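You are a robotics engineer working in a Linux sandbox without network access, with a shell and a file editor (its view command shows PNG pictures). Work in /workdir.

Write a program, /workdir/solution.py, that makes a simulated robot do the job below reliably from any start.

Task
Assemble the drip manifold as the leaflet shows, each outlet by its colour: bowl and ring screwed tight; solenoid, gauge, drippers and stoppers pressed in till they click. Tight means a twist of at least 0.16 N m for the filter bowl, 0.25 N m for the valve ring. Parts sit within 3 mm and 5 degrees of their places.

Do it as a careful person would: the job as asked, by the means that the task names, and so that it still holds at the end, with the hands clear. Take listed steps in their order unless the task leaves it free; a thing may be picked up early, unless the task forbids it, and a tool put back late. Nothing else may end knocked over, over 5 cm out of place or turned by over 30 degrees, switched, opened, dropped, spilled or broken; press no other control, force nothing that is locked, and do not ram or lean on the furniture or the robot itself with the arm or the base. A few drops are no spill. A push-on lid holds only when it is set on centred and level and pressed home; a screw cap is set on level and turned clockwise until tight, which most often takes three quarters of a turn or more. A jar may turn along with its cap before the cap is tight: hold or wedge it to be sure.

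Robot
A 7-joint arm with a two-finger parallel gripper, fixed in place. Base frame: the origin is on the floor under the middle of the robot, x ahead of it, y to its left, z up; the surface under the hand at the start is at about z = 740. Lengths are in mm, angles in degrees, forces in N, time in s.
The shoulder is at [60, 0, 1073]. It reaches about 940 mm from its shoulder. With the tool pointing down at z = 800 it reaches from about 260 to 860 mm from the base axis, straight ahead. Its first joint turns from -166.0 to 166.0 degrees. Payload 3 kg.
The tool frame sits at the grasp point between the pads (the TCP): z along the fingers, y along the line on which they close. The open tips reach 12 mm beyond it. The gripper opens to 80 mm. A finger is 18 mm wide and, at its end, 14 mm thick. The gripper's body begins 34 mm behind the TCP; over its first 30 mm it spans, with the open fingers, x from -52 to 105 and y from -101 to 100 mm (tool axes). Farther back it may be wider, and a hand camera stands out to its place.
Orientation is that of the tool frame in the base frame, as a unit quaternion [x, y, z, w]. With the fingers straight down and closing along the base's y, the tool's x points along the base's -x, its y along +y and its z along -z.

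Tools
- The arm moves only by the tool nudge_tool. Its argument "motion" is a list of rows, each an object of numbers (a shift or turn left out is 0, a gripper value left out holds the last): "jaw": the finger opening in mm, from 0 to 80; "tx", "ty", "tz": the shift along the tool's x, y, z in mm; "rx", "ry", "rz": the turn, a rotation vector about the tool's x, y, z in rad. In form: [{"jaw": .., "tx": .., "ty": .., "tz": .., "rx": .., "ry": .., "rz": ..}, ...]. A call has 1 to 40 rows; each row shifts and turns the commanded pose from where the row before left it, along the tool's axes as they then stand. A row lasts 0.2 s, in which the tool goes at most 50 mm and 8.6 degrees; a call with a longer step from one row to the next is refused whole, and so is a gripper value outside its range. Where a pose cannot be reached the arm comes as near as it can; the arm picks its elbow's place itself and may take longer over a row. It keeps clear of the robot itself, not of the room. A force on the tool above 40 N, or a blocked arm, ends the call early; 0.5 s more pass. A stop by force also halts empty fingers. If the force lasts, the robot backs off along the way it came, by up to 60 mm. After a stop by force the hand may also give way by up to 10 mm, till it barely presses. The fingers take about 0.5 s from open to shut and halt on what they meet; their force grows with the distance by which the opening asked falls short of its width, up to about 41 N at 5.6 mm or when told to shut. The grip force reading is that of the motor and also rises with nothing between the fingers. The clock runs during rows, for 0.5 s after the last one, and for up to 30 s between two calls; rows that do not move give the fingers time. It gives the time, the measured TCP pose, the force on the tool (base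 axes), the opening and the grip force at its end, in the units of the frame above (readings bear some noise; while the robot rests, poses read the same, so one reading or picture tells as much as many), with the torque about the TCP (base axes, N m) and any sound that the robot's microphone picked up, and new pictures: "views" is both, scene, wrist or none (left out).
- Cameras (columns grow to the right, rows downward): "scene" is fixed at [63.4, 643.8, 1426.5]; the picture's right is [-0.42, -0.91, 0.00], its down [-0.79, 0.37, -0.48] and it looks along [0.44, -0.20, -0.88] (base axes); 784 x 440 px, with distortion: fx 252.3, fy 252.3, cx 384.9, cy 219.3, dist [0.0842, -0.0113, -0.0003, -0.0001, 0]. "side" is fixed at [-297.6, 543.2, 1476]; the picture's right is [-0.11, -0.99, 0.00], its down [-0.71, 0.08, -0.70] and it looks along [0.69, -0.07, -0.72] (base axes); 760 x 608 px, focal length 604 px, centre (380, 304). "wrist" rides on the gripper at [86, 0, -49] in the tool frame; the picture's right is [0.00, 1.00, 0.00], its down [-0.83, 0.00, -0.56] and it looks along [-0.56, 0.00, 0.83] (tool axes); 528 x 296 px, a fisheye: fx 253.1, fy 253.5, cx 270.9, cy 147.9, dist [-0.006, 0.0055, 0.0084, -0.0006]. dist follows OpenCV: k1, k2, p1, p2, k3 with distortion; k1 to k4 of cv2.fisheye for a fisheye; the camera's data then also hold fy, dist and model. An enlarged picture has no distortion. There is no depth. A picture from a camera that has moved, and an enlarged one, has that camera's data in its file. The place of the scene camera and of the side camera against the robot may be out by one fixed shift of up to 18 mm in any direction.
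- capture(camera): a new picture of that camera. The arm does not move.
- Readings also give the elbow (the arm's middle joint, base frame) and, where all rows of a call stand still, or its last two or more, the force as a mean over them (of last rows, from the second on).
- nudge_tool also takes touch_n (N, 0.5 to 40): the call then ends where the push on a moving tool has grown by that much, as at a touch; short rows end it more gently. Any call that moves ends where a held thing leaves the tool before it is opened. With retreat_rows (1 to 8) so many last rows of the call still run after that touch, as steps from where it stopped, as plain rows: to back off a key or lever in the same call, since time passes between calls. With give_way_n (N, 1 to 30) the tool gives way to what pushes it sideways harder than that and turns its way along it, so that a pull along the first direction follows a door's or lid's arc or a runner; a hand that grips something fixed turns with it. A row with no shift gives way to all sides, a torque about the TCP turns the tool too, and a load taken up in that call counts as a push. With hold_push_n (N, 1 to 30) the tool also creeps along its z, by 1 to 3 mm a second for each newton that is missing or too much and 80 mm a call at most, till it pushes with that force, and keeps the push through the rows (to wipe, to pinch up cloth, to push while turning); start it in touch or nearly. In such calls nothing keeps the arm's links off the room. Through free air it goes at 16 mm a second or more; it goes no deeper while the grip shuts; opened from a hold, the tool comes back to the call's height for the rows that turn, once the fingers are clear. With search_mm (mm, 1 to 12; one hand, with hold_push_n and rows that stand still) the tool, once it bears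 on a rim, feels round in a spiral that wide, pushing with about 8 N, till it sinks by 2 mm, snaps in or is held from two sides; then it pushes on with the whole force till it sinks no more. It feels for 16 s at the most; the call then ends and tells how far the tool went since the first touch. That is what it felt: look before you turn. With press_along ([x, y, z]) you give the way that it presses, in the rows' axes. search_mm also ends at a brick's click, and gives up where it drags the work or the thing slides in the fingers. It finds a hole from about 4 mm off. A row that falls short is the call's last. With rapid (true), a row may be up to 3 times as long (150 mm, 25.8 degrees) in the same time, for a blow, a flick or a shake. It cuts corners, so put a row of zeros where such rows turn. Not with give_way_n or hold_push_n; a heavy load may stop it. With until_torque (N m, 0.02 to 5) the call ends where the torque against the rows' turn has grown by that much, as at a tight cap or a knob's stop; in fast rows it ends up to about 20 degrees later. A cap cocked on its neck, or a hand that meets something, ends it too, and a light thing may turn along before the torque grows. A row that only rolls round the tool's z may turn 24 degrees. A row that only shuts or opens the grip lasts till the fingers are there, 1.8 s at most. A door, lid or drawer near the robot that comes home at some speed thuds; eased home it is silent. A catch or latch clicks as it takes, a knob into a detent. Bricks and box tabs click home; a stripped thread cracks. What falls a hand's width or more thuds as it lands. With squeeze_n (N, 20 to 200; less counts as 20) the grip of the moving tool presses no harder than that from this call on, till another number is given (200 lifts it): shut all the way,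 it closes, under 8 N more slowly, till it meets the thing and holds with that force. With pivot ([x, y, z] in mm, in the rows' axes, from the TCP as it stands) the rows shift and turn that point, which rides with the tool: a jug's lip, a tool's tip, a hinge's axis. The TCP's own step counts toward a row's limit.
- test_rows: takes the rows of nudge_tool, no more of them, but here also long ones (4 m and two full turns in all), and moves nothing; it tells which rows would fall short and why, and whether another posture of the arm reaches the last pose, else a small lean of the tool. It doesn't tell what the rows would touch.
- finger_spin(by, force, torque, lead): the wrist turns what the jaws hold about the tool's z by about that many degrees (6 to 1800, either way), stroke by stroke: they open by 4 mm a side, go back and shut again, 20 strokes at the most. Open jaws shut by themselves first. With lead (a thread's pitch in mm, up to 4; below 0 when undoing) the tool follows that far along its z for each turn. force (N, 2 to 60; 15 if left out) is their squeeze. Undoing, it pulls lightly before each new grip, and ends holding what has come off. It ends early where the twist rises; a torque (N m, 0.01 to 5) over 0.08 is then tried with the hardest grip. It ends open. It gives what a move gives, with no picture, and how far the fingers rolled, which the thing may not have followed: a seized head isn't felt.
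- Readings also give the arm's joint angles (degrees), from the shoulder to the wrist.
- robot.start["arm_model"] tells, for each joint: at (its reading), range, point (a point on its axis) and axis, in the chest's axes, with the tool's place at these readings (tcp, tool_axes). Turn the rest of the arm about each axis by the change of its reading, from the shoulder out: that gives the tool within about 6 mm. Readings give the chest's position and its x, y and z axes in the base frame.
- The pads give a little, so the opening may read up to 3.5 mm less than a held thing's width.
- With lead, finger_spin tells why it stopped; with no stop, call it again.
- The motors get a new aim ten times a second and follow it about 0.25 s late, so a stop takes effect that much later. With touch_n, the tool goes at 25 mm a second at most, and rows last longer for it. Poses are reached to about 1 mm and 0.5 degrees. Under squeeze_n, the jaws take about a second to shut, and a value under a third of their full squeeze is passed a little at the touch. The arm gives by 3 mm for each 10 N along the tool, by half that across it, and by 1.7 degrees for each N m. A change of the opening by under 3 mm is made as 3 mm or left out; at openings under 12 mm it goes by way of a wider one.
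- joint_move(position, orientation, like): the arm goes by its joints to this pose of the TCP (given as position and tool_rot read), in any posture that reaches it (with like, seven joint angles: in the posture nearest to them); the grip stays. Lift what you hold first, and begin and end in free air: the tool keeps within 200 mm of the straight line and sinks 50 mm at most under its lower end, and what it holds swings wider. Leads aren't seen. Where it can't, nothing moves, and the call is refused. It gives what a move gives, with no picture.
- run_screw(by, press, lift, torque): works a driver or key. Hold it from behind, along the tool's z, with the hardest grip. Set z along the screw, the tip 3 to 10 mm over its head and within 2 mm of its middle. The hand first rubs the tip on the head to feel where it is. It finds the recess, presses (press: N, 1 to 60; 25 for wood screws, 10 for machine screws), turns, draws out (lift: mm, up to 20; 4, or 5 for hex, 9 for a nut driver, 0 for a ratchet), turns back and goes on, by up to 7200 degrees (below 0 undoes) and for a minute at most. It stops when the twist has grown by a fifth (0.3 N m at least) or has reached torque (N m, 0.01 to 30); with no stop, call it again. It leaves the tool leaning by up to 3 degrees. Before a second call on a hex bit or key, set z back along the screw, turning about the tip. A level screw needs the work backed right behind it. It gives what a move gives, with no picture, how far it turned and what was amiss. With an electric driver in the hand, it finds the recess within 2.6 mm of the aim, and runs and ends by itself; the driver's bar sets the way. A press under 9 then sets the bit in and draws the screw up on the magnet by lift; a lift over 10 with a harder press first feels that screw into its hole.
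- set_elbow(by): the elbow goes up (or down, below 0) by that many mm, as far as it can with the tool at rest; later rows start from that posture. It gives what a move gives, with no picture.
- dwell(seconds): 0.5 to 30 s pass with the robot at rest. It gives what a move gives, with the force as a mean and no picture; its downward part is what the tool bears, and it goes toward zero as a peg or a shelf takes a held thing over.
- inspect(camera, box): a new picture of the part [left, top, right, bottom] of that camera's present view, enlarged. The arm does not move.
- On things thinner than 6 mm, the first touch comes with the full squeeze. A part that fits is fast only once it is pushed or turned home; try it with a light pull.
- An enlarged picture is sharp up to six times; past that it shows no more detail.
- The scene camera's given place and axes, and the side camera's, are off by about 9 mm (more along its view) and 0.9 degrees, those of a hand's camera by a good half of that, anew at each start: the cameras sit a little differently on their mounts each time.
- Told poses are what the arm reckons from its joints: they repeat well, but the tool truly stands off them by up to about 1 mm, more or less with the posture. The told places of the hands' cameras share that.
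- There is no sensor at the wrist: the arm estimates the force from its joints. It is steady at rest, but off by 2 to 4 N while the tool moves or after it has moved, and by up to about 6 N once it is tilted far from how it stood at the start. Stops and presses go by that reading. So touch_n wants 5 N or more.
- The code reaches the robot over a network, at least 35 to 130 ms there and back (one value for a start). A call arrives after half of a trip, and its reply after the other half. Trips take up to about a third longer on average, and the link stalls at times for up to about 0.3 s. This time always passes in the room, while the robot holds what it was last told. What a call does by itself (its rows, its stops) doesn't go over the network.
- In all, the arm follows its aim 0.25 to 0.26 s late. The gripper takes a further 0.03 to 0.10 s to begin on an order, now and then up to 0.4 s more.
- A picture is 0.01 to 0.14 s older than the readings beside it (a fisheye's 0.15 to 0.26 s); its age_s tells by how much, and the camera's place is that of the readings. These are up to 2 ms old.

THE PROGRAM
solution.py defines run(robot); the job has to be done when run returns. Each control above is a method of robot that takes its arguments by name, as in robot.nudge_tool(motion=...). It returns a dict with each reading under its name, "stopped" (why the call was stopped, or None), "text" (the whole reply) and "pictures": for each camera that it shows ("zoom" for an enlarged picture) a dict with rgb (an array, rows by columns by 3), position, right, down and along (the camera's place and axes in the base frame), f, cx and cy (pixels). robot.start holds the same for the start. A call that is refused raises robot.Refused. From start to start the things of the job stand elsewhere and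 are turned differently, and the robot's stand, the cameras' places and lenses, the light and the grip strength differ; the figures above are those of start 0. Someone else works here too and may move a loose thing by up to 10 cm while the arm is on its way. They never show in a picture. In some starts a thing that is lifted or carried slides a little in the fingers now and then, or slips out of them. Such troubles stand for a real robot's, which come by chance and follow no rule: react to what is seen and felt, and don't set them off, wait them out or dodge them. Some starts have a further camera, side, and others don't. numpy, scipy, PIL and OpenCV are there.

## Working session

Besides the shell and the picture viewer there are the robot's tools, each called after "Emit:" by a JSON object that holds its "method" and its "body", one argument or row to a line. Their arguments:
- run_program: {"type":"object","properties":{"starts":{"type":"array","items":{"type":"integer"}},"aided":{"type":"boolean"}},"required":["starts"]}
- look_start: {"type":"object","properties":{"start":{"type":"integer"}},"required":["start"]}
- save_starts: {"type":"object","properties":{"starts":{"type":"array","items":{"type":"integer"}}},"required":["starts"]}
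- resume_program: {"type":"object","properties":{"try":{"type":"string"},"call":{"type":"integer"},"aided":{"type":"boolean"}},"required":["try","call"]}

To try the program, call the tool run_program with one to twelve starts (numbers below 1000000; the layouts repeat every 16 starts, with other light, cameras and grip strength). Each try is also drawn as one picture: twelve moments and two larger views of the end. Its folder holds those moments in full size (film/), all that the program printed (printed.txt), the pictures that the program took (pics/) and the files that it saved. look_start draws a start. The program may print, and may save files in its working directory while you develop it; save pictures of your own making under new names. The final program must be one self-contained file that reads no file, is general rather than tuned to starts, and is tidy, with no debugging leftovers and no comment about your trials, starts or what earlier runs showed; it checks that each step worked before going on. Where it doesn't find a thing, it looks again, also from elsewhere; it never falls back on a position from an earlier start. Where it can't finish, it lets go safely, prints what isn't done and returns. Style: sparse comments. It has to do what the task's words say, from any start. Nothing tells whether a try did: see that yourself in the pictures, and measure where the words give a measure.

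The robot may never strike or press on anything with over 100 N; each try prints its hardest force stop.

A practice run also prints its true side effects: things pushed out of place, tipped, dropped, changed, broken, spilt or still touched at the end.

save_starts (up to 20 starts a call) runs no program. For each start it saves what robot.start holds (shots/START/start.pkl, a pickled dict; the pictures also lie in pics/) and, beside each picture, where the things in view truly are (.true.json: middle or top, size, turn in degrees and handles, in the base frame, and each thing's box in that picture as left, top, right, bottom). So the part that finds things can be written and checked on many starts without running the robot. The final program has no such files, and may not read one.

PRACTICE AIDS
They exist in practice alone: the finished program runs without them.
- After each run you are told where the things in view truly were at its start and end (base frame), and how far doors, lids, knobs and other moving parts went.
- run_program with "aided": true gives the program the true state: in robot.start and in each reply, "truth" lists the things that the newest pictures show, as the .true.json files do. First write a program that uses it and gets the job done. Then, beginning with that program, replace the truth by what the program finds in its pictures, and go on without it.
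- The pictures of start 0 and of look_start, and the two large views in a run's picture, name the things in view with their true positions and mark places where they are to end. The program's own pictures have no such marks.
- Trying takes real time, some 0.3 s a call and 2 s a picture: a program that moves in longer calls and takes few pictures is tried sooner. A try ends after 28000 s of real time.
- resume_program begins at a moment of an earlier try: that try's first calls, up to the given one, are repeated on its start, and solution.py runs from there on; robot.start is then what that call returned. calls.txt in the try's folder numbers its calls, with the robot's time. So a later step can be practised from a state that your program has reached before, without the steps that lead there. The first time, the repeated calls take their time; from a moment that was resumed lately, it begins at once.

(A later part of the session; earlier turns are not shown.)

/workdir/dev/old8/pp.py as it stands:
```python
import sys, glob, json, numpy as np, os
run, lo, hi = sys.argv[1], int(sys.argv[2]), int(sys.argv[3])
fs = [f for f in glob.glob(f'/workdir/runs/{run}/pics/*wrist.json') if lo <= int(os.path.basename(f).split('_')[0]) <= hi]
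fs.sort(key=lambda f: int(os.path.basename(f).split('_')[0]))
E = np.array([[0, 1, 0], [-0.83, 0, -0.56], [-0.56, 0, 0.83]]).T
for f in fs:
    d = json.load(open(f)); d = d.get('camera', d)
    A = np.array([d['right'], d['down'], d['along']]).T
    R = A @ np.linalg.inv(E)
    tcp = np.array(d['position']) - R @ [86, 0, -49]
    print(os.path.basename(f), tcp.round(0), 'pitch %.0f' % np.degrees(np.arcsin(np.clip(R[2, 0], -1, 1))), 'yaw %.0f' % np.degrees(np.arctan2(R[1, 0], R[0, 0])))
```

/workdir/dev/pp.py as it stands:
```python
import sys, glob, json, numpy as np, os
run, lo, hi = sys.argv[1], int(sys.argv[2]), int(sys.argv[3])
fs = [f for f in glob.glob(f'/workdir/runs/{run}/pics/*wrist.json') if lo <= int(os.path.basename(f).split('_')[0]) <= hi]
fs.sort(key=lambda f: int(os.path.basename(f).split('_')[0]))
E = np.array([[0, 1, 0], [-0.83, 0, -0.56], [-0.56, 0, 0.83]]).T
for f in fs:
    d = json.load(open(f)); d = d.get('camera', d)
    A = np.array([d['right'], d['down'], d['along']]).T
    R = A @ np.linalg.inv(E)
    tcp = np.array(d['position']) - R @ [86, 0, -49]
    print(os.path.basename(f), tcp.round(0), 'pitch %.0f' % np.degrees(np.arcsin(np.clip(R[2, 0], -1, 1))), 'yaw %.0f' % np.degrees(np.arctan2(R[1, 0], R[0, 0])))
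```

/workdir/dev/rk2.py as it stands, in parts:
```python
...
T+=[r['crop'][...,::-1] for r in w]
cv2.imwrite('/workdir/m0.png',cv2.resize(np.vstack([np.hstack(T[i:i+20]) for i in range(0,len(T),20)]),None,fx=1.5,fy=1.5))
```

Emit:
{"method": "run_program", "body": {
  "starts": [306,307,308,309,310,311,312,313,314,315,316,317]
}}

```text
start 306: the program ran to its end; ended at 1244 s after 1078 calls; force stops 0; side effects: none; picture: runs/042_start306/film.png
truly, at the start (base frame, mm): filter screen middle [270.0, 697.0, 775.0], turned -35.0 degrees; valve diaphragm middle [187.0, 439.0, 749.0], turned -106.0 degrees; diaphragm spring middle [349.0, 312.0, 749.0], turned 87.0 degrees; valve bonnet middle [209.0, 552.0, 756.0], turned 130.0 degrees; filter bowl middle [257.0, 610.0, 763.0], turned -37.0 degrees; valve ring middle [310.0, 436.0, 749.0], turned -51.0 degrees; valve solenoid middle [809.0, 178.0, 753.0], turned -40.0 degrees; pressure gauge middle [795.0, 78.0, 758.0], turned -132.0 degrees; red dripper middle [873.0, 334.0, 750.0], turned 18.0 degrees; blue dripper middle [831.0, 292.0, 750.0], turned -99.0 degrees; black outlet stopper middle [766.0, 131.0, 752.0], turned -111.0 degrees; green dripper middle [667.0, 400.0, 750.0], turned 24.0 degrees; green dripper middle [457.0, 264.0, 750.0], turned 38.0 degrees; red dripper middle [460.0, 195.0, 750.0], turned -43.0 degrees; blue dripper middle [698.0, 204.0, 750.0], turned -119.0 degrees; black outlet stopper middle [508.0, 284.0, 752.0], turned -166.0 degrees
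truly, at the end (base frame, mm): filter screen middle [356.0, 569.0, 805.0], turned -65.0 degrees; valve diaphragm middle [410.0, 513.0, 810.0], turned -128.0 degrees; diaphragm spring middle [410.0, 513.0, 814.0], turned 96.0 degrees; valve bonnet middle [410.0, 513.0, 824.0], turned 114.0 degrees; filter bowl middle [356.0, 569.0, 826.0], turned 66.0 degrees; valve ring middle [410.0, 513.0, 807.0], turned -5.0 degrees; valve solenoid middle [410.0, 513.0, 855.0], turned 24.0 degrees; pressure gauge middle [456.0, 466.0, 808.0], turned 102.0 degrees; red dripper middle [480.0, 411.0, 813.0], turned -77.0 degrees; blue dripper middle [566.0, 383.0, 813.0], turned -2.0 degrees; black outlet stopper middle [536.0, 354.0, 807.0], turned -86.0 degrees; green dripper middle [564.0, 325.0, 813.0], turned -47.0 degrees; green dripper middle [511.0, 441.0, 813.0], turned -27.0 degrees; red dripper middle [538.0, 412.0, 813.0], turned -37.0 degrees; blue dripper middle [508.0, 383.0, 813.0], turned -72.0 degrees; black outlet stopper middle [594.0, 355.0, 807.0], turned -146.0 degrees

start 307: the program ran to its end; ended at 1213 s after 1046 calls; force stops 0; side effects: none; picture: runs/042_start307/film.png
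truly, at the start (base frame, mm): filter screen middle [381.0, 286.0, 775.0], turned -74.0 degrees; valve diaphragm middle [384.0, 546.0, 749.0], turned -105.0 degrees; diaphragm spring middle [340.0, 434.0, 749.0], turned -73.0 degrees; valve bonnet middle [438.0, 466.0, 756.0], turned -110.0 degrees; filter bowl middle [547.0, 444.0, 763.0], turned 108.0 degrees; valve ring middle [423.0, 194.0, 749.0], turned 90.0 degrees; valve solenoid middle [698.0, -283.0, 753.0], turned -41.0 degrees; pressure gauge middle [671.0, -379.0, 758.0], turned -12.0 degrees; red dripper middle [661.0, -139.0, 750.0], turned 69.0 degrees; blue dripper middle [378.0, -330.0, 750.0], turned 106.0 degrees; black outlet stopper middle [456.0, 63.0, 752.0], turned -56.0 degrees; green dripper middle [377.0, -112.0, 750.0], turned 10.0 degrees; green dripper middle [430.0, -107.0, 750.0], turned -99.0 degrees; red dripper middle [645.0, -37.0, 750.0], turned 12.0 degrees; blue dripper middle [340.0, -201.0, 750.0], turned -66.0 degrees; black outlet stopper middle [455.0, -352.0, 752.0], turned -111.0 degrees
truly, at the end (base frame, mm): filter screen middle [552.0, 249.0, 805.0], turned -64.0 degrees; valve diaphragm middle [551.0, 170.0, 810.0], turned -174.0 degrees; diaphragm spring middle [551.0, 170.0, 814.0], turned -124.0 degrees; valve bonnet middle [551.0, 170.0, 824.0], turned -168.0 degrees; filter bowl middle [552.0, 248.0, 826.0], turned 130.0 degrees; valve ring middle [551.0, 170.0, 807.0], turned 85.0 degrees; valve solenoid middle [551.0, 170.0, 855.0], turned -63.0 degrees; pressure gauge middle [550.0, 104.0, 808.0], turned -152.0 degrees; red dripper middle [570.0, 8.0, 813.0], turned -49.0 degrees; blue dripper middle [528.0, 9.0, 813.0], turned -100.0 degrees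; black outlet stopper middle [569.0, -72.0, 807.0], turned -107.0 degrees; green dripper middle [571.0, 48.0, 813.0], turned -42.0 degrees; green dripper middle [527.0, -71.0, 813.0], turned -92.0 degrees; red dripper middle [529.0, 49.0, 813.0], turned -123.0 degrees; blue dripper middle [570.0, -32.0, 813.0], turned -62.0 degrees; black outlet stopper middle [528.0, -31.0, 807.0], turned -71.0 degrees

start 308: the program ran to its end; ended at 1249 s after 1094 calls; force stops 0; side effects: none; picture: runs/042_start308/film.png
truly, at the start (base frame, mm): filter screen middle [280.0, 816.0, 775.0], turned -38.0 degrees; valve diaphragm middle [232.0, 396.0, 749.0], turned -9.0 degrees; diaphragm spring middle [402.0, 647.0, 749.0], turned -129.0 degrees; valve bonnet middle [328.0, 322.0, 756.0], turned -56.0 degrees; filter bowl middle [398.0, 278.0, 763.0], turned -3.0 degrees; valve ring middle [205.0, 596.0, 749.0], turned 117.0 degrees; valve solenoid middle [705.0, 319.0, 753.0], turned 83.0 degrees; pressure gauge middle [579.0, -8.0, 758.0], turned 65.0 degrees; red dripper middle [541.0, 163.0, 750.0], turned -100.0 degrees; blue dripper middle [479.0, 176.0, 750.0], turned 46.0 degrees; black outlet stopper middle [379.0, 213.0, 752.0], turned 113.0 degrees; green dripper middle [535.0, 37.0, 750.0], turned 104.0 degrees; green dripper middle [825.0, 315.0, 750.0], turned -161.0 degrees; red dripper middle [824.0, 53.0, 750.0], turned -31.0 degrees; blue dripper middle [635.0, 205.0, 750.0], turned -54.0 degrees; black outlet stopper middle [695.0, 137.0, 752.0], turned 122.0 degrees
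truly, at the end (base frame, mm): filter screen middle [358.0, 496.0, 805.0], turned -125.0 degrees; valve diaphragm middle [412.0, 440.0, 810.0], turned -55.0 degrees; diaphragm spring middle [412.0, 440.0, 814.0], turned -129.0 degrees; valve bonnet middle [412.0, 440.0, 824.0], turned -51.0 degrees; filter bowl middle [357.0, 496.0, 826.0], turned 41.0 degrees; valve ring middle [411.0, 440.0, 807.0], turned 92.0 degrees; valve solenoid middle [412.0, 440.0, 855.0], turned 48.0 degrees; pressure gauge middle [457.0, 393.0, 808.0], turned -31.0 degrees; red dripper middle [481.0, 338.0, 813.0], turned -77.0 degrees; blue dripper middle [567.0, 310.0, 813.0], turned -34.0 degrees; black outlet stopper middle [537.0, 280.0, 807.0], turned 108.0 degrees; green dripper middle [511.0, 367.0, 813.0], turned -7.0 degrees; green dripper middle [565.0, 252.0, 813.0], turned -49.0 degrees; red dripper middle [539.0, 338.0, 813.0], turned 6.0 degrees; blue dripper middle [509.0, 309.0, 813.0], turned -65.0 degrees; black outlet stopper middle [595.0, 281.0, 807.0], turned 172.0 degrees

start 309: the program ran to its end; ended at 1103 s after 982 calls; force stops 0; side effects: none; picture: runs/042_start309/film.png
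truly, at the start (base frame, mm): filter screen middle [621.0, 18.0, 775.0], turned 138.0 degrees; valve diaphragm middle [590.0, -174.0, 749.0], turned 104.0 degrees; diaphragm spring middle [695.0, -291.0, 749.0], turned -179.0 degrees; valve bonnet middle [498.0, 7.0, 756.0], turned 94.0 degrees; filter bowl middle [607.0, -358.0, 763.0], turned -100.0 degrees; valve ring middle [816.0, -259.0, 749.0], turned -65.0 degrees; valve solenoid middle [43.0, -467.0, 753.0], turned 20.0 degrees; pressure gauge middle [318.0, -797.0, 758.0], turned 123.0 degrees; red dripper middle [461.0, -442.0, 750.0], turned 63.0 degrees; blue dripper middle [208.0, -291.0, 750.0], turned 33.0 degrees; black outlet stopper middle [238.0, -376.0, 752.0], turned -8.0 degrees; green dripper middle [53.0, -714.0, 750.0], turned -62.0 degrees; green dripper middle [314.0, -706.0, 750.0], turned 6.0 degrees; red dripper middle [-105.0, -620.0, 750.0], turned -151.0 degrees; blue dripper middle [-38.0, -504.0, 750.0], turned 130.0 degrees; black outlet stopper middle [183.0, -603.0, 752.0], turned -55.0 degrees
truly, at the end (base frame, mm): filter screen middle [494.0, -283.0, 805.0], turned 74.0 degrees; valve diaphragm middle [438.0, -338.0, 810.0], turned 63.0 degrees; diaphragm spring middle [437.0, -338.0, 814.0], turned -179.0 degrees; valve bonnet middle [438.0, -338.0, 824.0], turned 10.0 degrees; filter bowl middle [494.0, -282.0, 826.0], turned -10.0 degrees; valve ring middle [439.0, -337.0, 807.0], turned 3.0 degrees; valve solenoid middle [438.0, -338.0, 855.0], turned -61.0 degrees; pressure gauge middle [392.0, -384.0, 808.0], turned -117.0 degrees; red dripper middle [337.0, -409.0, 813.0], turned -147.0 degrees; blue dripper middle [311.0, -495.0, 813.0], turned -94.0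 degrees; black outlet stopper middle [282.0, -524.0, 807.0], turned -60.0 degrees; green dripper middle [253.0, -494.0, 813.0], turned -123.0 degrees; green dripper middle [367.0, -439.0, 813.0], turned -92.0 degrees; red dripper middle [339.0, -467.0, 813.0], turned -117.0 degrees; blue dripper middle [309.0, -437.0, 813.0], turned -109.0 degrees; black outlet stopper middle [281.0, -466.0, 807.0], turned -32.0 degrees

start 310: the program ran to its end; ended at 1217 s after 1060 calls; force stops 0; side effects: none; picture: runs/042_start310/film.png
truly, at the start (base frame, mm): filter screen middle [666.0, 536.0, 775.0], turned -60.0 degrees; valve diaphragm middle [671.0, 182.0, 749.0], turned -95.0 degrees; diaphragm spring middle [710.0, 330.0, 749.0], turned -179.0 degrees; valve bonnet middle [436.0, 433.0, 756.0], turned -40.0 degrees; filter bowl middle [651.0, 409.0, 763.0], turned 149.0 degrees; valve ring middle [368.0, 248.0, 749.0], turned 130.0 degrees; valve solenoid middle [693.0, -121.0, 753.0], turned -120.0 degrees; pressure gauge middle [762.0, -235.0, 758.0], turned 113.0 degrees; red dripper middle [451.0, 122.0, 750.0], turned 139.0 degrees; blue dripper middle [327.0, -236.0, 750.0], turned -48.0 degrees; black outlet stopper middle [423.0, -51.0, 752.0], turned -57.0 degrees; green dripper middle [778.0, -339.0, 750.0], turned 115.0 degrees; green dripper middle [684.0, -203.0, 750.0], turned 136.0 degrees; red dripper middle [723.0, -301.0, 750.0], turned -21.0 degrees; blue dripper middle [546.0, -455.0, 750.0], turned -118.0 degrees; black outlet stopper middle [377.0, -80.0, 752.0], turned -77.0 degrees
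truly, at the end (base frame, mm): filter screen middle [552.0, 200.0, 805.0], turned -30.0 degrees; valve diaphragm middle [551.0, 122.0, 810.0], turned -71.0 degrees; diaphragm spring middle [551.0, 122.0, 814.0], turned 178.0 degrees; valve bonnet middle [551.0, 123.0, 824.0], turned -106.0 degrees; filter bowl middle [551.0, 200.0, 826.0], turned 173.0 degrees; valve ring middle [551.0, 122.0, 807.0], turned 134.0 degrees; valve solenoid middle [551.0, 123.0, 855.0], turned -65.0 degrees; pressure gauge middle [551.0, 56.0, 808.0], turned -43.0 degrees; red dripper middle [530.0, 0.0, 813.0], turned -121.0 degrees; blue dripper middle [530.0, -40.0, 813.0], turned -135.0 degrees; black outlet stopper middle [572.0, -120.0, 807.0], turned -24.0 degrees; green dripper middle [530.0, -120.0, 813.0], turned -46.0 degrees; green dripper middle [572.0, 0.0, 813.0], turned -49.0 degrees; red dripper middle [572.0, -40.0, 813.0], turned -41.0 degrees; blue dripper middle [572.0, -80.0, 813.0], turned -61.0 degrees; black outlet stopper middle [530.0, -80.0, 807.0], turned -111.0 degrees

start 311: the program ran to its end; ended at 1263 s after 1088 calls; force stops 0; side effects: none; picture: runs/042_start311/film.png
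truly, at the start (base frame, mm): filter screen middle [-2.0, 761.0, 775.0], turned 115.0 degrees; valve diaphragm middle [272.0, 698.0, 749.0], turned -130.0 degrees; diaphragm spring middle [364.0, 277.0, 749.0], turned -102.0 degrees; valve bonnet middle [225.0, 792.0, 756.0], turned -86.0 degrees; filter bowl middle [219.0, 429.0, 763.0], turned 100.0 degrees; valve ring middle [102.0, 512.0, 749.0], turned 112.0 degrees; valve solenoid middle [699.0, 82.0, 753.0], turned 17.0 degrees; pressure gauge middle [420.0, 162.0, 758.0], turned 159.0 degrees; red dripper middle [444.0, 101.0, 750.0], turned -40.0 degrees; blue dripper middle [573.0, 483.0, 750.0], turned -41.0 degrees; black outlet stopper middle [607.0, -23.0, 752.0], turned 41.0 degrees; green dripper middle [315.0, 361.0, 750.0], turned 147.0 degrees; green dripper middle [308.0, 260.0, 750.0], turned 19.0 degrees; red dripper middle [490.0, 59.0, 750.0], turned -8.0 degrees; blue dripper middle [670.0, 169.0, 750.0], turned -6.0 degrees; black outlet stopper middle [422.0, 260.0, 752.0], turned -14.0 degrees
truly, at the end (base frame, mm): filter screen middle [284.0, 566.0, 805.0], turned 109.0 degrees; valve diaphragm middle [339.0, 511.0, 810.0], turned -121.0 degrees; diaphragm spring middle [339.0, 511.0, 814.0], turned -78.0 degrees; valve bonnet middle [339.0, 511.0, 824.0], turned -77.0 degrees; filter bowl middle [284.0, 567.0, 826.0], turned 138.0 degrees; valve ring middle [339.0, 511.0, 807.0], turned 69.0 degrees; valve solenoid middle [339.0, 511.0, 855.0], turned 120.0 degrees; pressure gauge middle [385.0, 464.0, 808.0], turned 3.0 degrees; red dripper middle [468.0, 411.0, 813.0], turned -8.0 degrees; blue dripper middle [496.0, 382.0, 813.0], turned 6.0 degrees; black outlet stopper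 middle [524.0, 354.0, 807.0], turned 95.0 degrees; green dripper middle [494.0, 324.0, 813.0], turned 0.0 degrees; green dripper middle [440.0, 439.0, 813.0], turned -8.0 degrees; red dripper middle [410.0, 409.0, 813.0], turned -77.0 degrees; blue dripper middle [438.0, 381.0, 813.0], turned -86.0 degrees; black outlet stopper middle [466.0, 353.0, 807.0], turned -9.0 degrees

start 312: the program ran to its end; ended at 1473 s after 1279 calls; force stops 0; side effects: none; picture: runs/042_start312/film.png
truly, at the start (base frame, mm): filter screen middle [290.0, 837.0, 775.0], turned -172.0 degrees; valve diaphragm middle [146.0, 526.0, 749.0], turned 96.0 degrees; diaphragm spring middle [148.0, 614.0, 749.0], turned -108.0 degrees; valve bonnet middle [242.0, 613.0, 756.0], turned 38.0 degrees; filter bowl middle [452.0, 742.0, 763.0], turned -163.0 degrees; valve ring middle [285.0, 398.0, 749.0], turned 33.0 degrees; valve solenoid middle [738.0, 417.0, 753.0], turned -92.0 degrees; pressure gauge middle [585.0, 564.0, 758.0], turned -19.0 degrees; red dripper middle [534.0, 323.0, 750.0], turned -151.0 degrees; blue dripper middle [407.0, 429.0, 750.0], turned -154.0 degrees; black outlet stopper middle [861.0, 191.0, 752.0], turned -120.0 degrees; green dripper middle [427.0, 223.0, 750.0], turned 22.0 degrees; green dripper middle [797.0, 49.0, 750.0], turned -170.0 degrees; red dripper middle [803.0, 142.0, 750.0], turned -120.0 degrees; blue dripper middle [643.0, 472.0, 750.0], turned -175.0 degrees; black outlet stopper middle [440.0, 364.0, 752.0], turned 117.0 degrees
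truly, at the end (base frame, mm): filter screen middle [392.0, 605.0, 805.0], turned 83.0 degrees; valve diaphragm middle [447.0, 549.0, 810.0], turned 67.0 degrees; diaphragm spring middle [447.0, 549.0, 814.0], turned -105.0 degrees; valve bonnet middle [447.0, 549.0, 824.0], turned 38.0 degrees; filter bowl middle [393.0, 606.0, 826.0], turned 144.0 degrees; valve ring middle [447.0, 549.0, 807.0], turned 50.0 degrees; valve solenoid middle [447.0, 549.0, 855.0], turned -33.0 degrees; pressure gauge middle [493.0, 502.0, 808.0], turned 73.0 degrees; red dripper middle [517.0, 447.0, 813.0], turned -78.0 degrees; blue dripper middle [603.0, 419.0, 813.0], turned -44.0 degrees; black outlet stopper middle [572.0, 390.0, 807.0], turned -17.0 degrees; green dripper middle [547.0, 476.0, 813.0], turned -26.0 degrees; green dripper middle [600.0, 361.0, 813.0], turned -48.0 degrees; red dripper middle [575.0, 448.0, 813.0], turned -36.0 degrees; blue dripper middle [545.0, 418.0, 813.0], turned 60.0 degrees; black outlet stopper middle [630.0, 390.0, 807.0], turned 113.0 degrees

start 313: the program ran to its end; ended at 1188 s after 1086 calls; force stops 0; side effects: none; picture: runs/042_start313/film.png
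truly, at the start (base frame, mm): filter screen middle [309.0, 673.0, 775.0], turned 52.0 degrees; valve diaphragm middle [139.0, 756.0, 749.0], turned -38.0 degrees; diaphragm spring middle [-42.0, 797.0, 749.0], turned 36.0 degrees; valve bonnet middle [143.0, 471.0, 756.0], turned -107.0 degrees; filter bowl middle [42.0, 635.0, 763.0], turned -150.0 degrees; valve ring middle [103.0, 564.0, 749.0], turned 38.0 degrees; valve solenoid middle [631.0, 227.0, 753.0], turned -25.0 degrees; pressure gauge middle [570.0, 415.0, 758.0], turned 130.0 degrees; red dripper middle [424.0, 568.0, 750.0], turned -25.0 degrees; blue dripper middle [425.0, 165.0, 750.0], turned -94.0 degrees; black outlet stopper middle [706.0, 120.0, 752.0], turned 55.0 degrees; green dripper middle [478.0, 80.0, 750.0], turned -70.0 degrees; green dripper middle [407.0, 257.0, 750.0], turned -124.0 degrees; red dripper middle [542.0, 80.0, 750.0], turned -169.0 degrees; blue dripper middle [293.0, 335.0, 750.0], turned 164.0 degrees; black outlet stopper middle [260.0, 376.0, 752.0], turned 20.0 degrees
truly, at the end (base frame, mm): filter screen middle [249.0, 601.0, 805.0], turned 76.0 degrees; valve diaphragm middle [304.0, 545.0, 810.0], turned -84.0 degrees; diaphragm spring middle [304.0, 545.0, 814.0], turned 16.0 degrees; valve bonnet middle [304.0, 545.0, 824.0], turned -132.0 degrees; filter bowl middle [249.0, 601.0, 826.0], turned -155.0 degrees; valve ring middle [304.0, 545.0, 807.0], turned 81.0 degrees; valve solenoid middle [304.0, 545.0, 855.0], turned -34.0 degrees; pressure gauge middle [350.0, 498.0, 808.0], turned 80.0 degrees; red dripper middle [375.0, 444.0, 813.0], turned -106.0 degrees; blue dripper middle [403.0, 416.0, 813.0], turned -85.0 degrees; black outlet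 stopper middle [489.0, 388.0, 807.0], turned 95.0 degrees; green dripper middle [404.0, 474.0, 813.0], turned -21.0 degrees; green dripper middle [459.0, 359.0, 813.0], turned -44.0 degrees; red dripper middle [433.0, 445.0, 813.0], turned 6.0 degrees; blue dripper middle [461.0, 417.0, 813.0], turned 6.0 degrees; black outlet stopper middle [431.0, 387.0, 807.0], turned 15.0 degrees

start 314: the program ran to its end; ended at 1129 s after 1003 calls; force stops 1, the hardest at 40 N; side effects: none; picture: runs/042_start314/film.png
truly, at the start (base frame, mm): filter screen middle [101.0, 702.0, 775.0], turned -137.0 degrees; valve diaphragm middle [224.0, 703.0, 749.0], turned 83.0 degrees; diaphragm spring middle [190.0, 773.0, 749.0], turned 70.0 degrees; valve bonnet middle [126.0, 456.0, 756.0], turned 58.0 degrees; filter bowl middle [-3.0, 680.0, 763.0], turned 86.0 degrees; valve ring middle [-70.0, 616.0, 749.0], turned -72.0 degrees; valve solenoid middle [656.0, 193.0, 753.0], turned -128.0 degrees; pressure gauge middle [610.0, 108.0, 758.0], turned -33.0 degrees; red dripper middle [170.0, 306.0, 750.0], turned -43.0 degrees; blue dripper middle [610.0, 364.0, 750.0], turned 58.0 degrees; black outlet stopper middle [584.0, 192.0, 752.0], turned -62.0 degrees; green dripper middle [540.0, 225.0, 750.0], turned 95.0 degrees; green dripper middle [227.0, 280.0, 750.0], turned -172.0 degrees; red dripper middle [373.0, 125.0, 750.0], turned -68.0 degrees; blue dripper middle [282.0, 234.0, 750.0], turned -127.0 degrees; black outlet stopper middle [253.0, 377.0, 752.0], turned -116.0 degrees
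truly, at the end (base frame, mm): filter screen middle [178.0, 600.0, 805.0], turned -118.0 degrees; valve diaphragm middle [234.0, 544.0, 810.0], turned 118.0 degrees; diaphragm spring middle [233.0, 543.0, 814.0], turned 98.0 degrees; valve bonnet middle [233.0, 544.0, 824.0], turned 68.0 degrees; filter bowl middle [178.0, 600.0, 826.0], turned 136.0 degrees; valve ring middle [233.0, 544.0, 807.0], turned -103.0 degrees; valve solenoid middle [233.0, 544.0, 855.0], turned 13.0 degrees; pressure gauge middle [279.0, 497.0, 808.0], turned -174.0 degrees; red dripper middle [362.0, 444.0, 813.0], turned -6.0 degrees; blue dripper middle [332.0, 414.0, 813.0], turned -45.0 degrees; black outlet stopper middle [360.0, 386.0, 807.0], turned -67.0 degrees; green dripper middle [388.0, 357.0, 813.0], turned -69.0 degrees; green dripper middle [334.0, 472.0, 813.0], turned -7.0 degrees; red dripper middle [304.0, 443.0, 813.0], turned -54.0 degrees; blue dripper middle [390.0, 415.0, 813.0], turned -17.0 degrees; black outlet stopper middle [418.0, 387.0, 807.0], turned -167.0 degrees

start 315: the program ran to its end; ended at 1134 s after 994 calls; force stops 0; side effects: none; picture: runs/042_start315/film.png
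truly, at the start (base frame, mm): filter screen middle [567.0, 475.0, 775.0], turned 34.0 degrees; valve diaphragm middle [678.0, 232.0, 749.0], turned 130.0 degrees; diaphragm spring middle [477.0, 243.0, 749.0], turned 172.0 degrees; valve bonnet middle [401.0, 129.0, 756.0], turned -73.0 degrees; filter bowl middle [566.0, 279.0, 763.0], turned -33.0 degrees; valve ring middle [419.0, 400.0, 749.0], turned 162.0 degrees; valve solenoid middle [461.0, -15.0, 753.0], turned -92.0 degrees; pressure gauge middle [713.0, -412.0, 758.0], turned -155.0 degrees; red dripper middle [539.0, -531.0, 750.0], turned -94.0 degrees; blue dripper middle [369.0, -323.0, 750.0], turned 104.0 degrees; black outlet stopper middle [546.0, -260.0, 752.0], turned 66.0 degrees; green dripper middle [345.0, -172.0, 750.0], turned -136.0 degrees; green dripper middle [442.0, -239.0, 750.0], turned 93.0 degrees; red dripper middle [407.0, -68.0, 750.0], turned -145.0 degrees; blue dripper middle [350.0, -249.0, 750.0], turned -135.0 degrees; black outlet stopper middle [340.0, -112.0, 752.0], turned -97.0 degrees
truly, at the end (base frame, mm): filter screen middle [548.0, 148.0, 805.0], turned 25.0 degrees; valve diaphragm middle [548.0, 71.0, 810.0], turned 152.0 degrees; diaphragm spring middle [547.0, 71.0, 814.0], turned 163.0 degrees; valve bonnet middle [547.0, 70.0, 824.0], turned -34.0 degrees; filter bowl middle [548.0, 149.0, 826.0], turned -17.0 degrees; valve ring middle [548.0, 71.0, 807.0], turned 126.0 degrees; valve solenoid middle [547.0, 70.0, 855.0], turned -101.0 degrees; pressure gauge middle [548.0, 5.0, 808.0], turned 81.0 degrees; red dripper middle [528.0, -51.0, 813.0], turned -121.0 degrees; blue dripper middle [570.0, -131.0, 813.0], turned -51.0 degrees; black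 outlet stopper middle [528.0, -131.0, 807.0], turned 58.0 degrees; green dripper middle [570.0, -51.0, 813.0], turned -61.0 degrees; green dripper middle [528.0, -171.0, 813.0], turned -91.0 degrees; red dripper middle [570.0, -91.0, 813.0], turned -60.0 degrees; blue dripper middle [528.0, -91.0, 813.0], turned -90.0 degrees; black outlet stopper middle [570.0, -171.0, 807.0], turned -147.0 degrees

start 316: the program ran to its end; ended at 1222 s after 1065 calls; force stops 0; side effects: none; picture: runs/042_start316/film.png
truly, at the start (base frame, mm): filter screen middle [638.0, 262.0, 775.0], turned -40.0 degrees; valve diaphragm middle [441.0, 114.0, 749.0], turned 20.0 degrees; diaphragm spring middle [511.0, 479.0, 749.0], turned 144.0 degrees; valve bonnet middle [476.0, 334.0, 756.0], turned 26.0 degrees; filter bowl middle [767.0, 30.0, 763.0], turned -125.0 degrees; valve ring middle [515.0, 68.0, 749.0], turned 178.0 degrees; valve solenoid middle [714.0, -299.0, 753.0], turned -178.0 degrees; pressure gauge middle [490.0, -458.0, 758.0], turned -14.0 degrees; red dripper middle [576.0, -459.0, 750.0], turned -111.0 degrees; blue dripper middle [769.0, -118.0, 750.0], turned 9.0 degrees; black outlet stopper middle [421.0, -371.0, 752.0], turned 177.0 degrees; green dripper middle [443.0, -228.0, 750.0], turned 48.0 degrees; green dripper middle [426.0, -59.0, 750.0], turned 111.0 degrees; red dripper middle [651.0, -324.0, 750.0], turned -148.0 degrees; blue dripper middle [463.0, -293.0, 750.0], turned -126.0 degrees; black outlet stopper middle [657.0, -409.0, 752.0], turned 33.0 degrees
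truly, at the end (base frame, mm): filter screen middle [649.0, 148.0, 805.0], turned -66.0 degrees; valve diaphragm middle [650.0, 71.0, 810.0], turned 30.0 degrees; diaphragm spring middle [650.0, 71.0, 814.0], turned 88.0 degrees; valve bonnet middle [650.0, 71.0, 824.0], turned -9.0 degrees; filter bowl middle [649.0, 149.0, 826.0], turned -80.0 degrees; valve ring middle [649.0, 71.0, 807.0], turned -159.0 degrees; valve solenoid middle [650.0, 71.0, 855.0], turned 4.0 degrees; pressure gauge middle [650.0, 5.0, 808.0], turned -109.0 degrees; red dripper middle [629.0, -51.0, 813.0], turned -121.0 degrees; blue dripper middle [629.0, -91.0, 813.0], turned -75.0 degrees; black outlet stopper middle [629.0, -131.0, 807.0], turned -110.0 degrees; green dripper middle [671.0, -51.0, 813.0], turned -47.0 degrees; green dripper middle [629.0, -171.0, 813.0], turned -78.0 degrees; red dripper middle [671.0, -91.0, 813.0], turned -75.0 degrees; blue dripper middle [671.0, -131.0, 813.0], turned -91.0 degrees; black outlet stopper middle [671.0, -171.0, 807.0], turned 73.0 degrees

start 317: the program ran to its end; ended at 1175 s after 1050 calls; force stops 0; side effects: none; picture: runs/042_start317/film.png
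truly, at the start (base frame, mm): filter screen middle [230.0, 649.0, 775.0], turned 64.0 degrees; valve diaphragm middle [376.0, 640.0, 749.0], turned 146.0 degrees; diaphragm spring middle [134.0, 568.0, 749.0], turned -56.0 degrees; valve bonnet middle [143.0, 496.0, 756.0], turned 134.0 degrees; filter bowl middle [204.0, 453.0, 763.0], turned 103.0 degrees; valve ring middle [68.0, 635.0, 749.0], turned -47.0 degrees; valve solenoid middle [345.0, 368.0, 753.0], turned -103.0 degrees; pressure gauge middle [638.0, 43.0, 758.0], turned 180.0 degrees; red dripper middle [525.0, 493.0, 750.0], turned -49.0 degrees; blue dripper middle [374.0, 301.0, 750.0], turned -101.0 degrees; black outlet stopper middle [440.0, 165.0, 752.0], turned 81.0 degrees; green dripper middle [551.0, 21.0, 750.0], turned 44.0 degrees; green dripper middle [287.0, 250.0, 750.0], turned 103.0 degrees; red dripper middle [595.0, 501.0, 750.0], turned 131.0 degrees; blue dripper middle [730.0, 340.0, 750.0], turned 66.0 degrees; black outlet stopper middle [279.0, 311.0, 752.0], turned -127.0 degrees
truly, at the end (base frame, mm): filter screen middle [281.0, 566.0, 805.0], turned 45.0 degrees; valve diaphragm middle [336.0, 511.0, 810.0], turned 116.0 degrees; diaphragm spring middle [336.0, 510.0, 814.0], turned -59.0 degrees; valve bonnet middle [336.0, 510.0, 824.0], turned 124.0 degrees; filter bowl middle [282.0, 566.0, 826.0], turned 144.0 degrees; valve ring middle [337.0, 511.0, 807.0], turned -73.0 degrees; valve solenoid middle [336.0, 510.0, 855.0], turned 1.0 degrees; pressure gauge middle [384.0, 464.0, 808.0], turned 40.0 degrees; red dripper middle [409.0, 410.0, 813.0], turned -98.0 degrees; blue dripper middle [437.0, 382.0, 813.0], turned -40.0 degrees; black outlet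 stopper middle [465.0, 353.0, 807.0], turned 131.0 degrees; green dripper middle [438.0, 440.0, 813.0], turned -5.0 degrees; green dripper middle [494.0, 325.0, 813.0], turned -35.0 degrees; red dripper middle [467.0, 411.0, 813.0], turned 6.0 degrees; blue dripper middle [495.0, 383.0, 813.0], turned -16.0 degrees; black outlet stopper middle [523.0, 355.0, 807.0], turned -166.0 degrees
```

```bash
cd /workdir/dev; export OMP_NUM_THREADS=1 OPENBLAS_NUM_THREADS=1; for s in $(seq 306 317); do echo "== $s printed: [$(cat ../runs/042_start$s/printed.txt)]"; python pp.py 042_start$s 100 9999 | awk '{gsub(/[\[\]]/," "); if ($4+0>900) print}' | head -8; done; awk '{print $4,$5,$6,$7,$8,$9}' ../runs/042_start314/calls.txt | sort | uniq -c; cmp ../solution.py final.py && echo same
python - <<'EOF'
import cv2,numpy as np,glob,os
T=[]
for s in range(306,318):
    r=f'/workdir/runs/042_start{s}'
    zs=sorted(glob.glob(r+'/pics/*zoom.png'),key=lambda f:int(os.path.basename(f).split('_')[0]))
    plan=cv2.resize(cv2.imread(zs[0]),(210,210),interpolation=cv2.INTER_AREA)
    last=sorted(glob.glob(r+'/film/*.png'))[-1]; im=cv2.imread(last)
    h,w=im.shape[:2]; im=cv2.resize(im,(int(w*210/h),210),interpolation=cv2.INTER_AREA)[:,:374]
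    t=np.hstack([plan,im]); cv2.putText(t,str(s),(3,14),0,.5,(0,0,255),2); T.append(t)
cv2.imwrite('/workdir/m0.png',np.vstack([np.hstack(T[i:i+2]) for i in range(0,12,2)]))
EOF
```

```text
== 306 printed: []
== 307 printed: []
== 308 printed: []
277_wrist.json  430. 639. 955.  pitch 30 yaw 165
282_wrist.json  376. 653. 955.  pitch 30 yaw -15
== 309 printed: []
== 310 printed: []
== 311 printed: []
497_wrist.json  639. 173. 954.  pitch 30 yaw 164
503_wrist.json  619. 154. 954.  pitch 30 yaw 104
== 312 printed: []
558_wrist.json  315. 510. 955.  pitch 30 yaw -76
562_wrist.json  296. 492. 954.  pitch 30 yaw -16
635_wrist.json  568. 542. 955.  pitch 20 yaw -76
640_wrist.json  539. 560. 954.  pitch 30 yaw -16
1005_wrist.json  534. 339. 954.  pitch 30 yaw -106
1010_wrist.json  500. 320. 954.  pitch 30 yaw -16
== 313 printed: []
894_wrist.json  238. 500. 954.  pitch 30 yaw -105
898_wrist.json  204. 481. 954.  pitch 30 yaw -15
== 314 printed: []
== 315 printed: []
== 316 printed: []
== 317 printed: []
     32 capture     
    147 inspect     
    166 joint_move     
    658 nudge_tool     
same
```

View /workdir/m0.png

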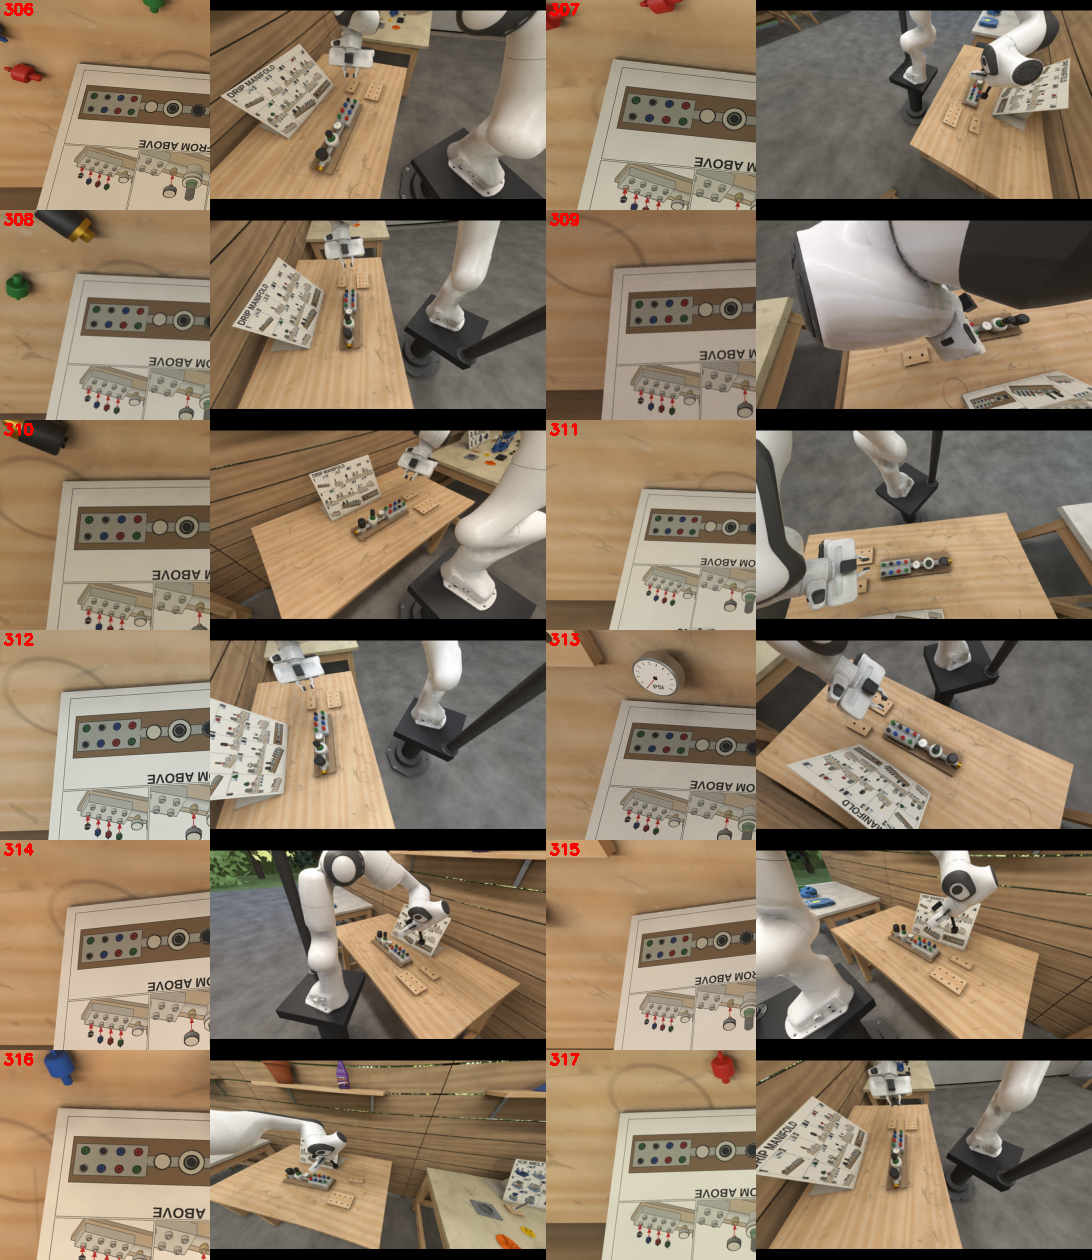

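```bash
cd /workdir/dev; python - <<'EOF'
import cv2,numpy as np,glob,os
rows=[]
for s,n in ((308,277),(311,497),(312,558),(312,635),(312,1005),(313,894)):
    fs=sorted(glob.glob(f'/workdir/runs/042_start{s}/pics/*.png'),key=lambda f:int(os.path.basename(f).split('_')[0]))
    i=[int(os.path.basename(f).split('_')[0]) for f in fs].index(n); T=[]
    for f in fs[i-3:i+4]:
        im=cv2.imread(f); k=180/max(im.shape[:2]); im=cv2.resize(im,None,fx=k,fy=k,interpolation=cv2.INTER_AREA)
        t=np.zeros((180,180,3),np.uint8); t[:im.shape[0],:im.shape[1]]=im[:180,:180]; cv2.putText(t,f"{s}:{os.path.basename(f).split('_')[0]}",(3,14),0,.45,(0,255,255),1); T.append(t)
    rows.append(np.hstack(T))
cv2.imwrite('/workdir/m0.png',np.vstack(rows))
EOF
```

```text
(no output)
```

View /workdir/m0.png

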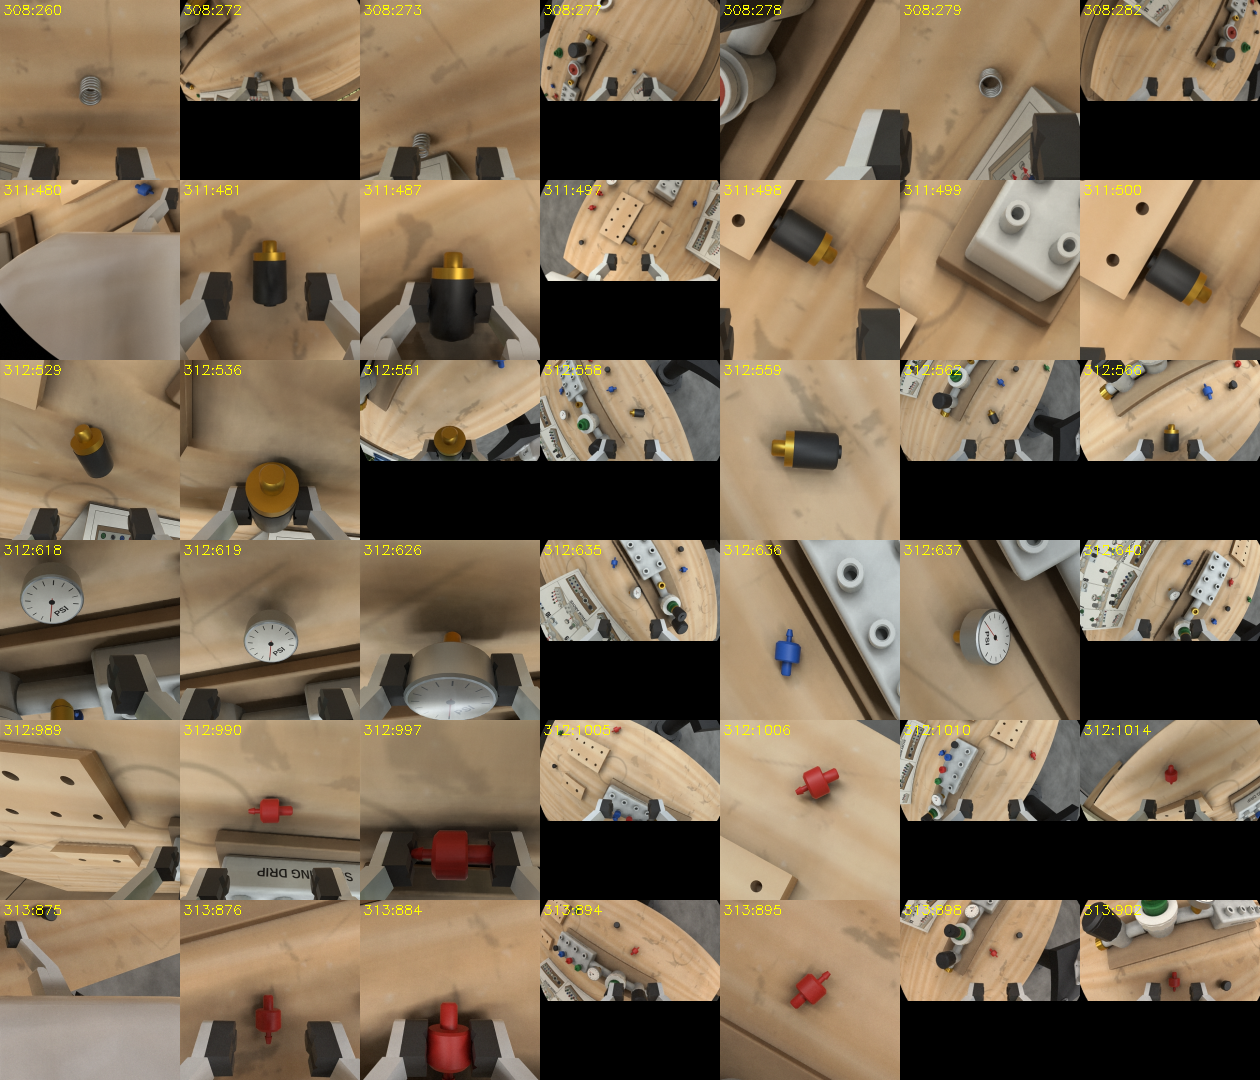

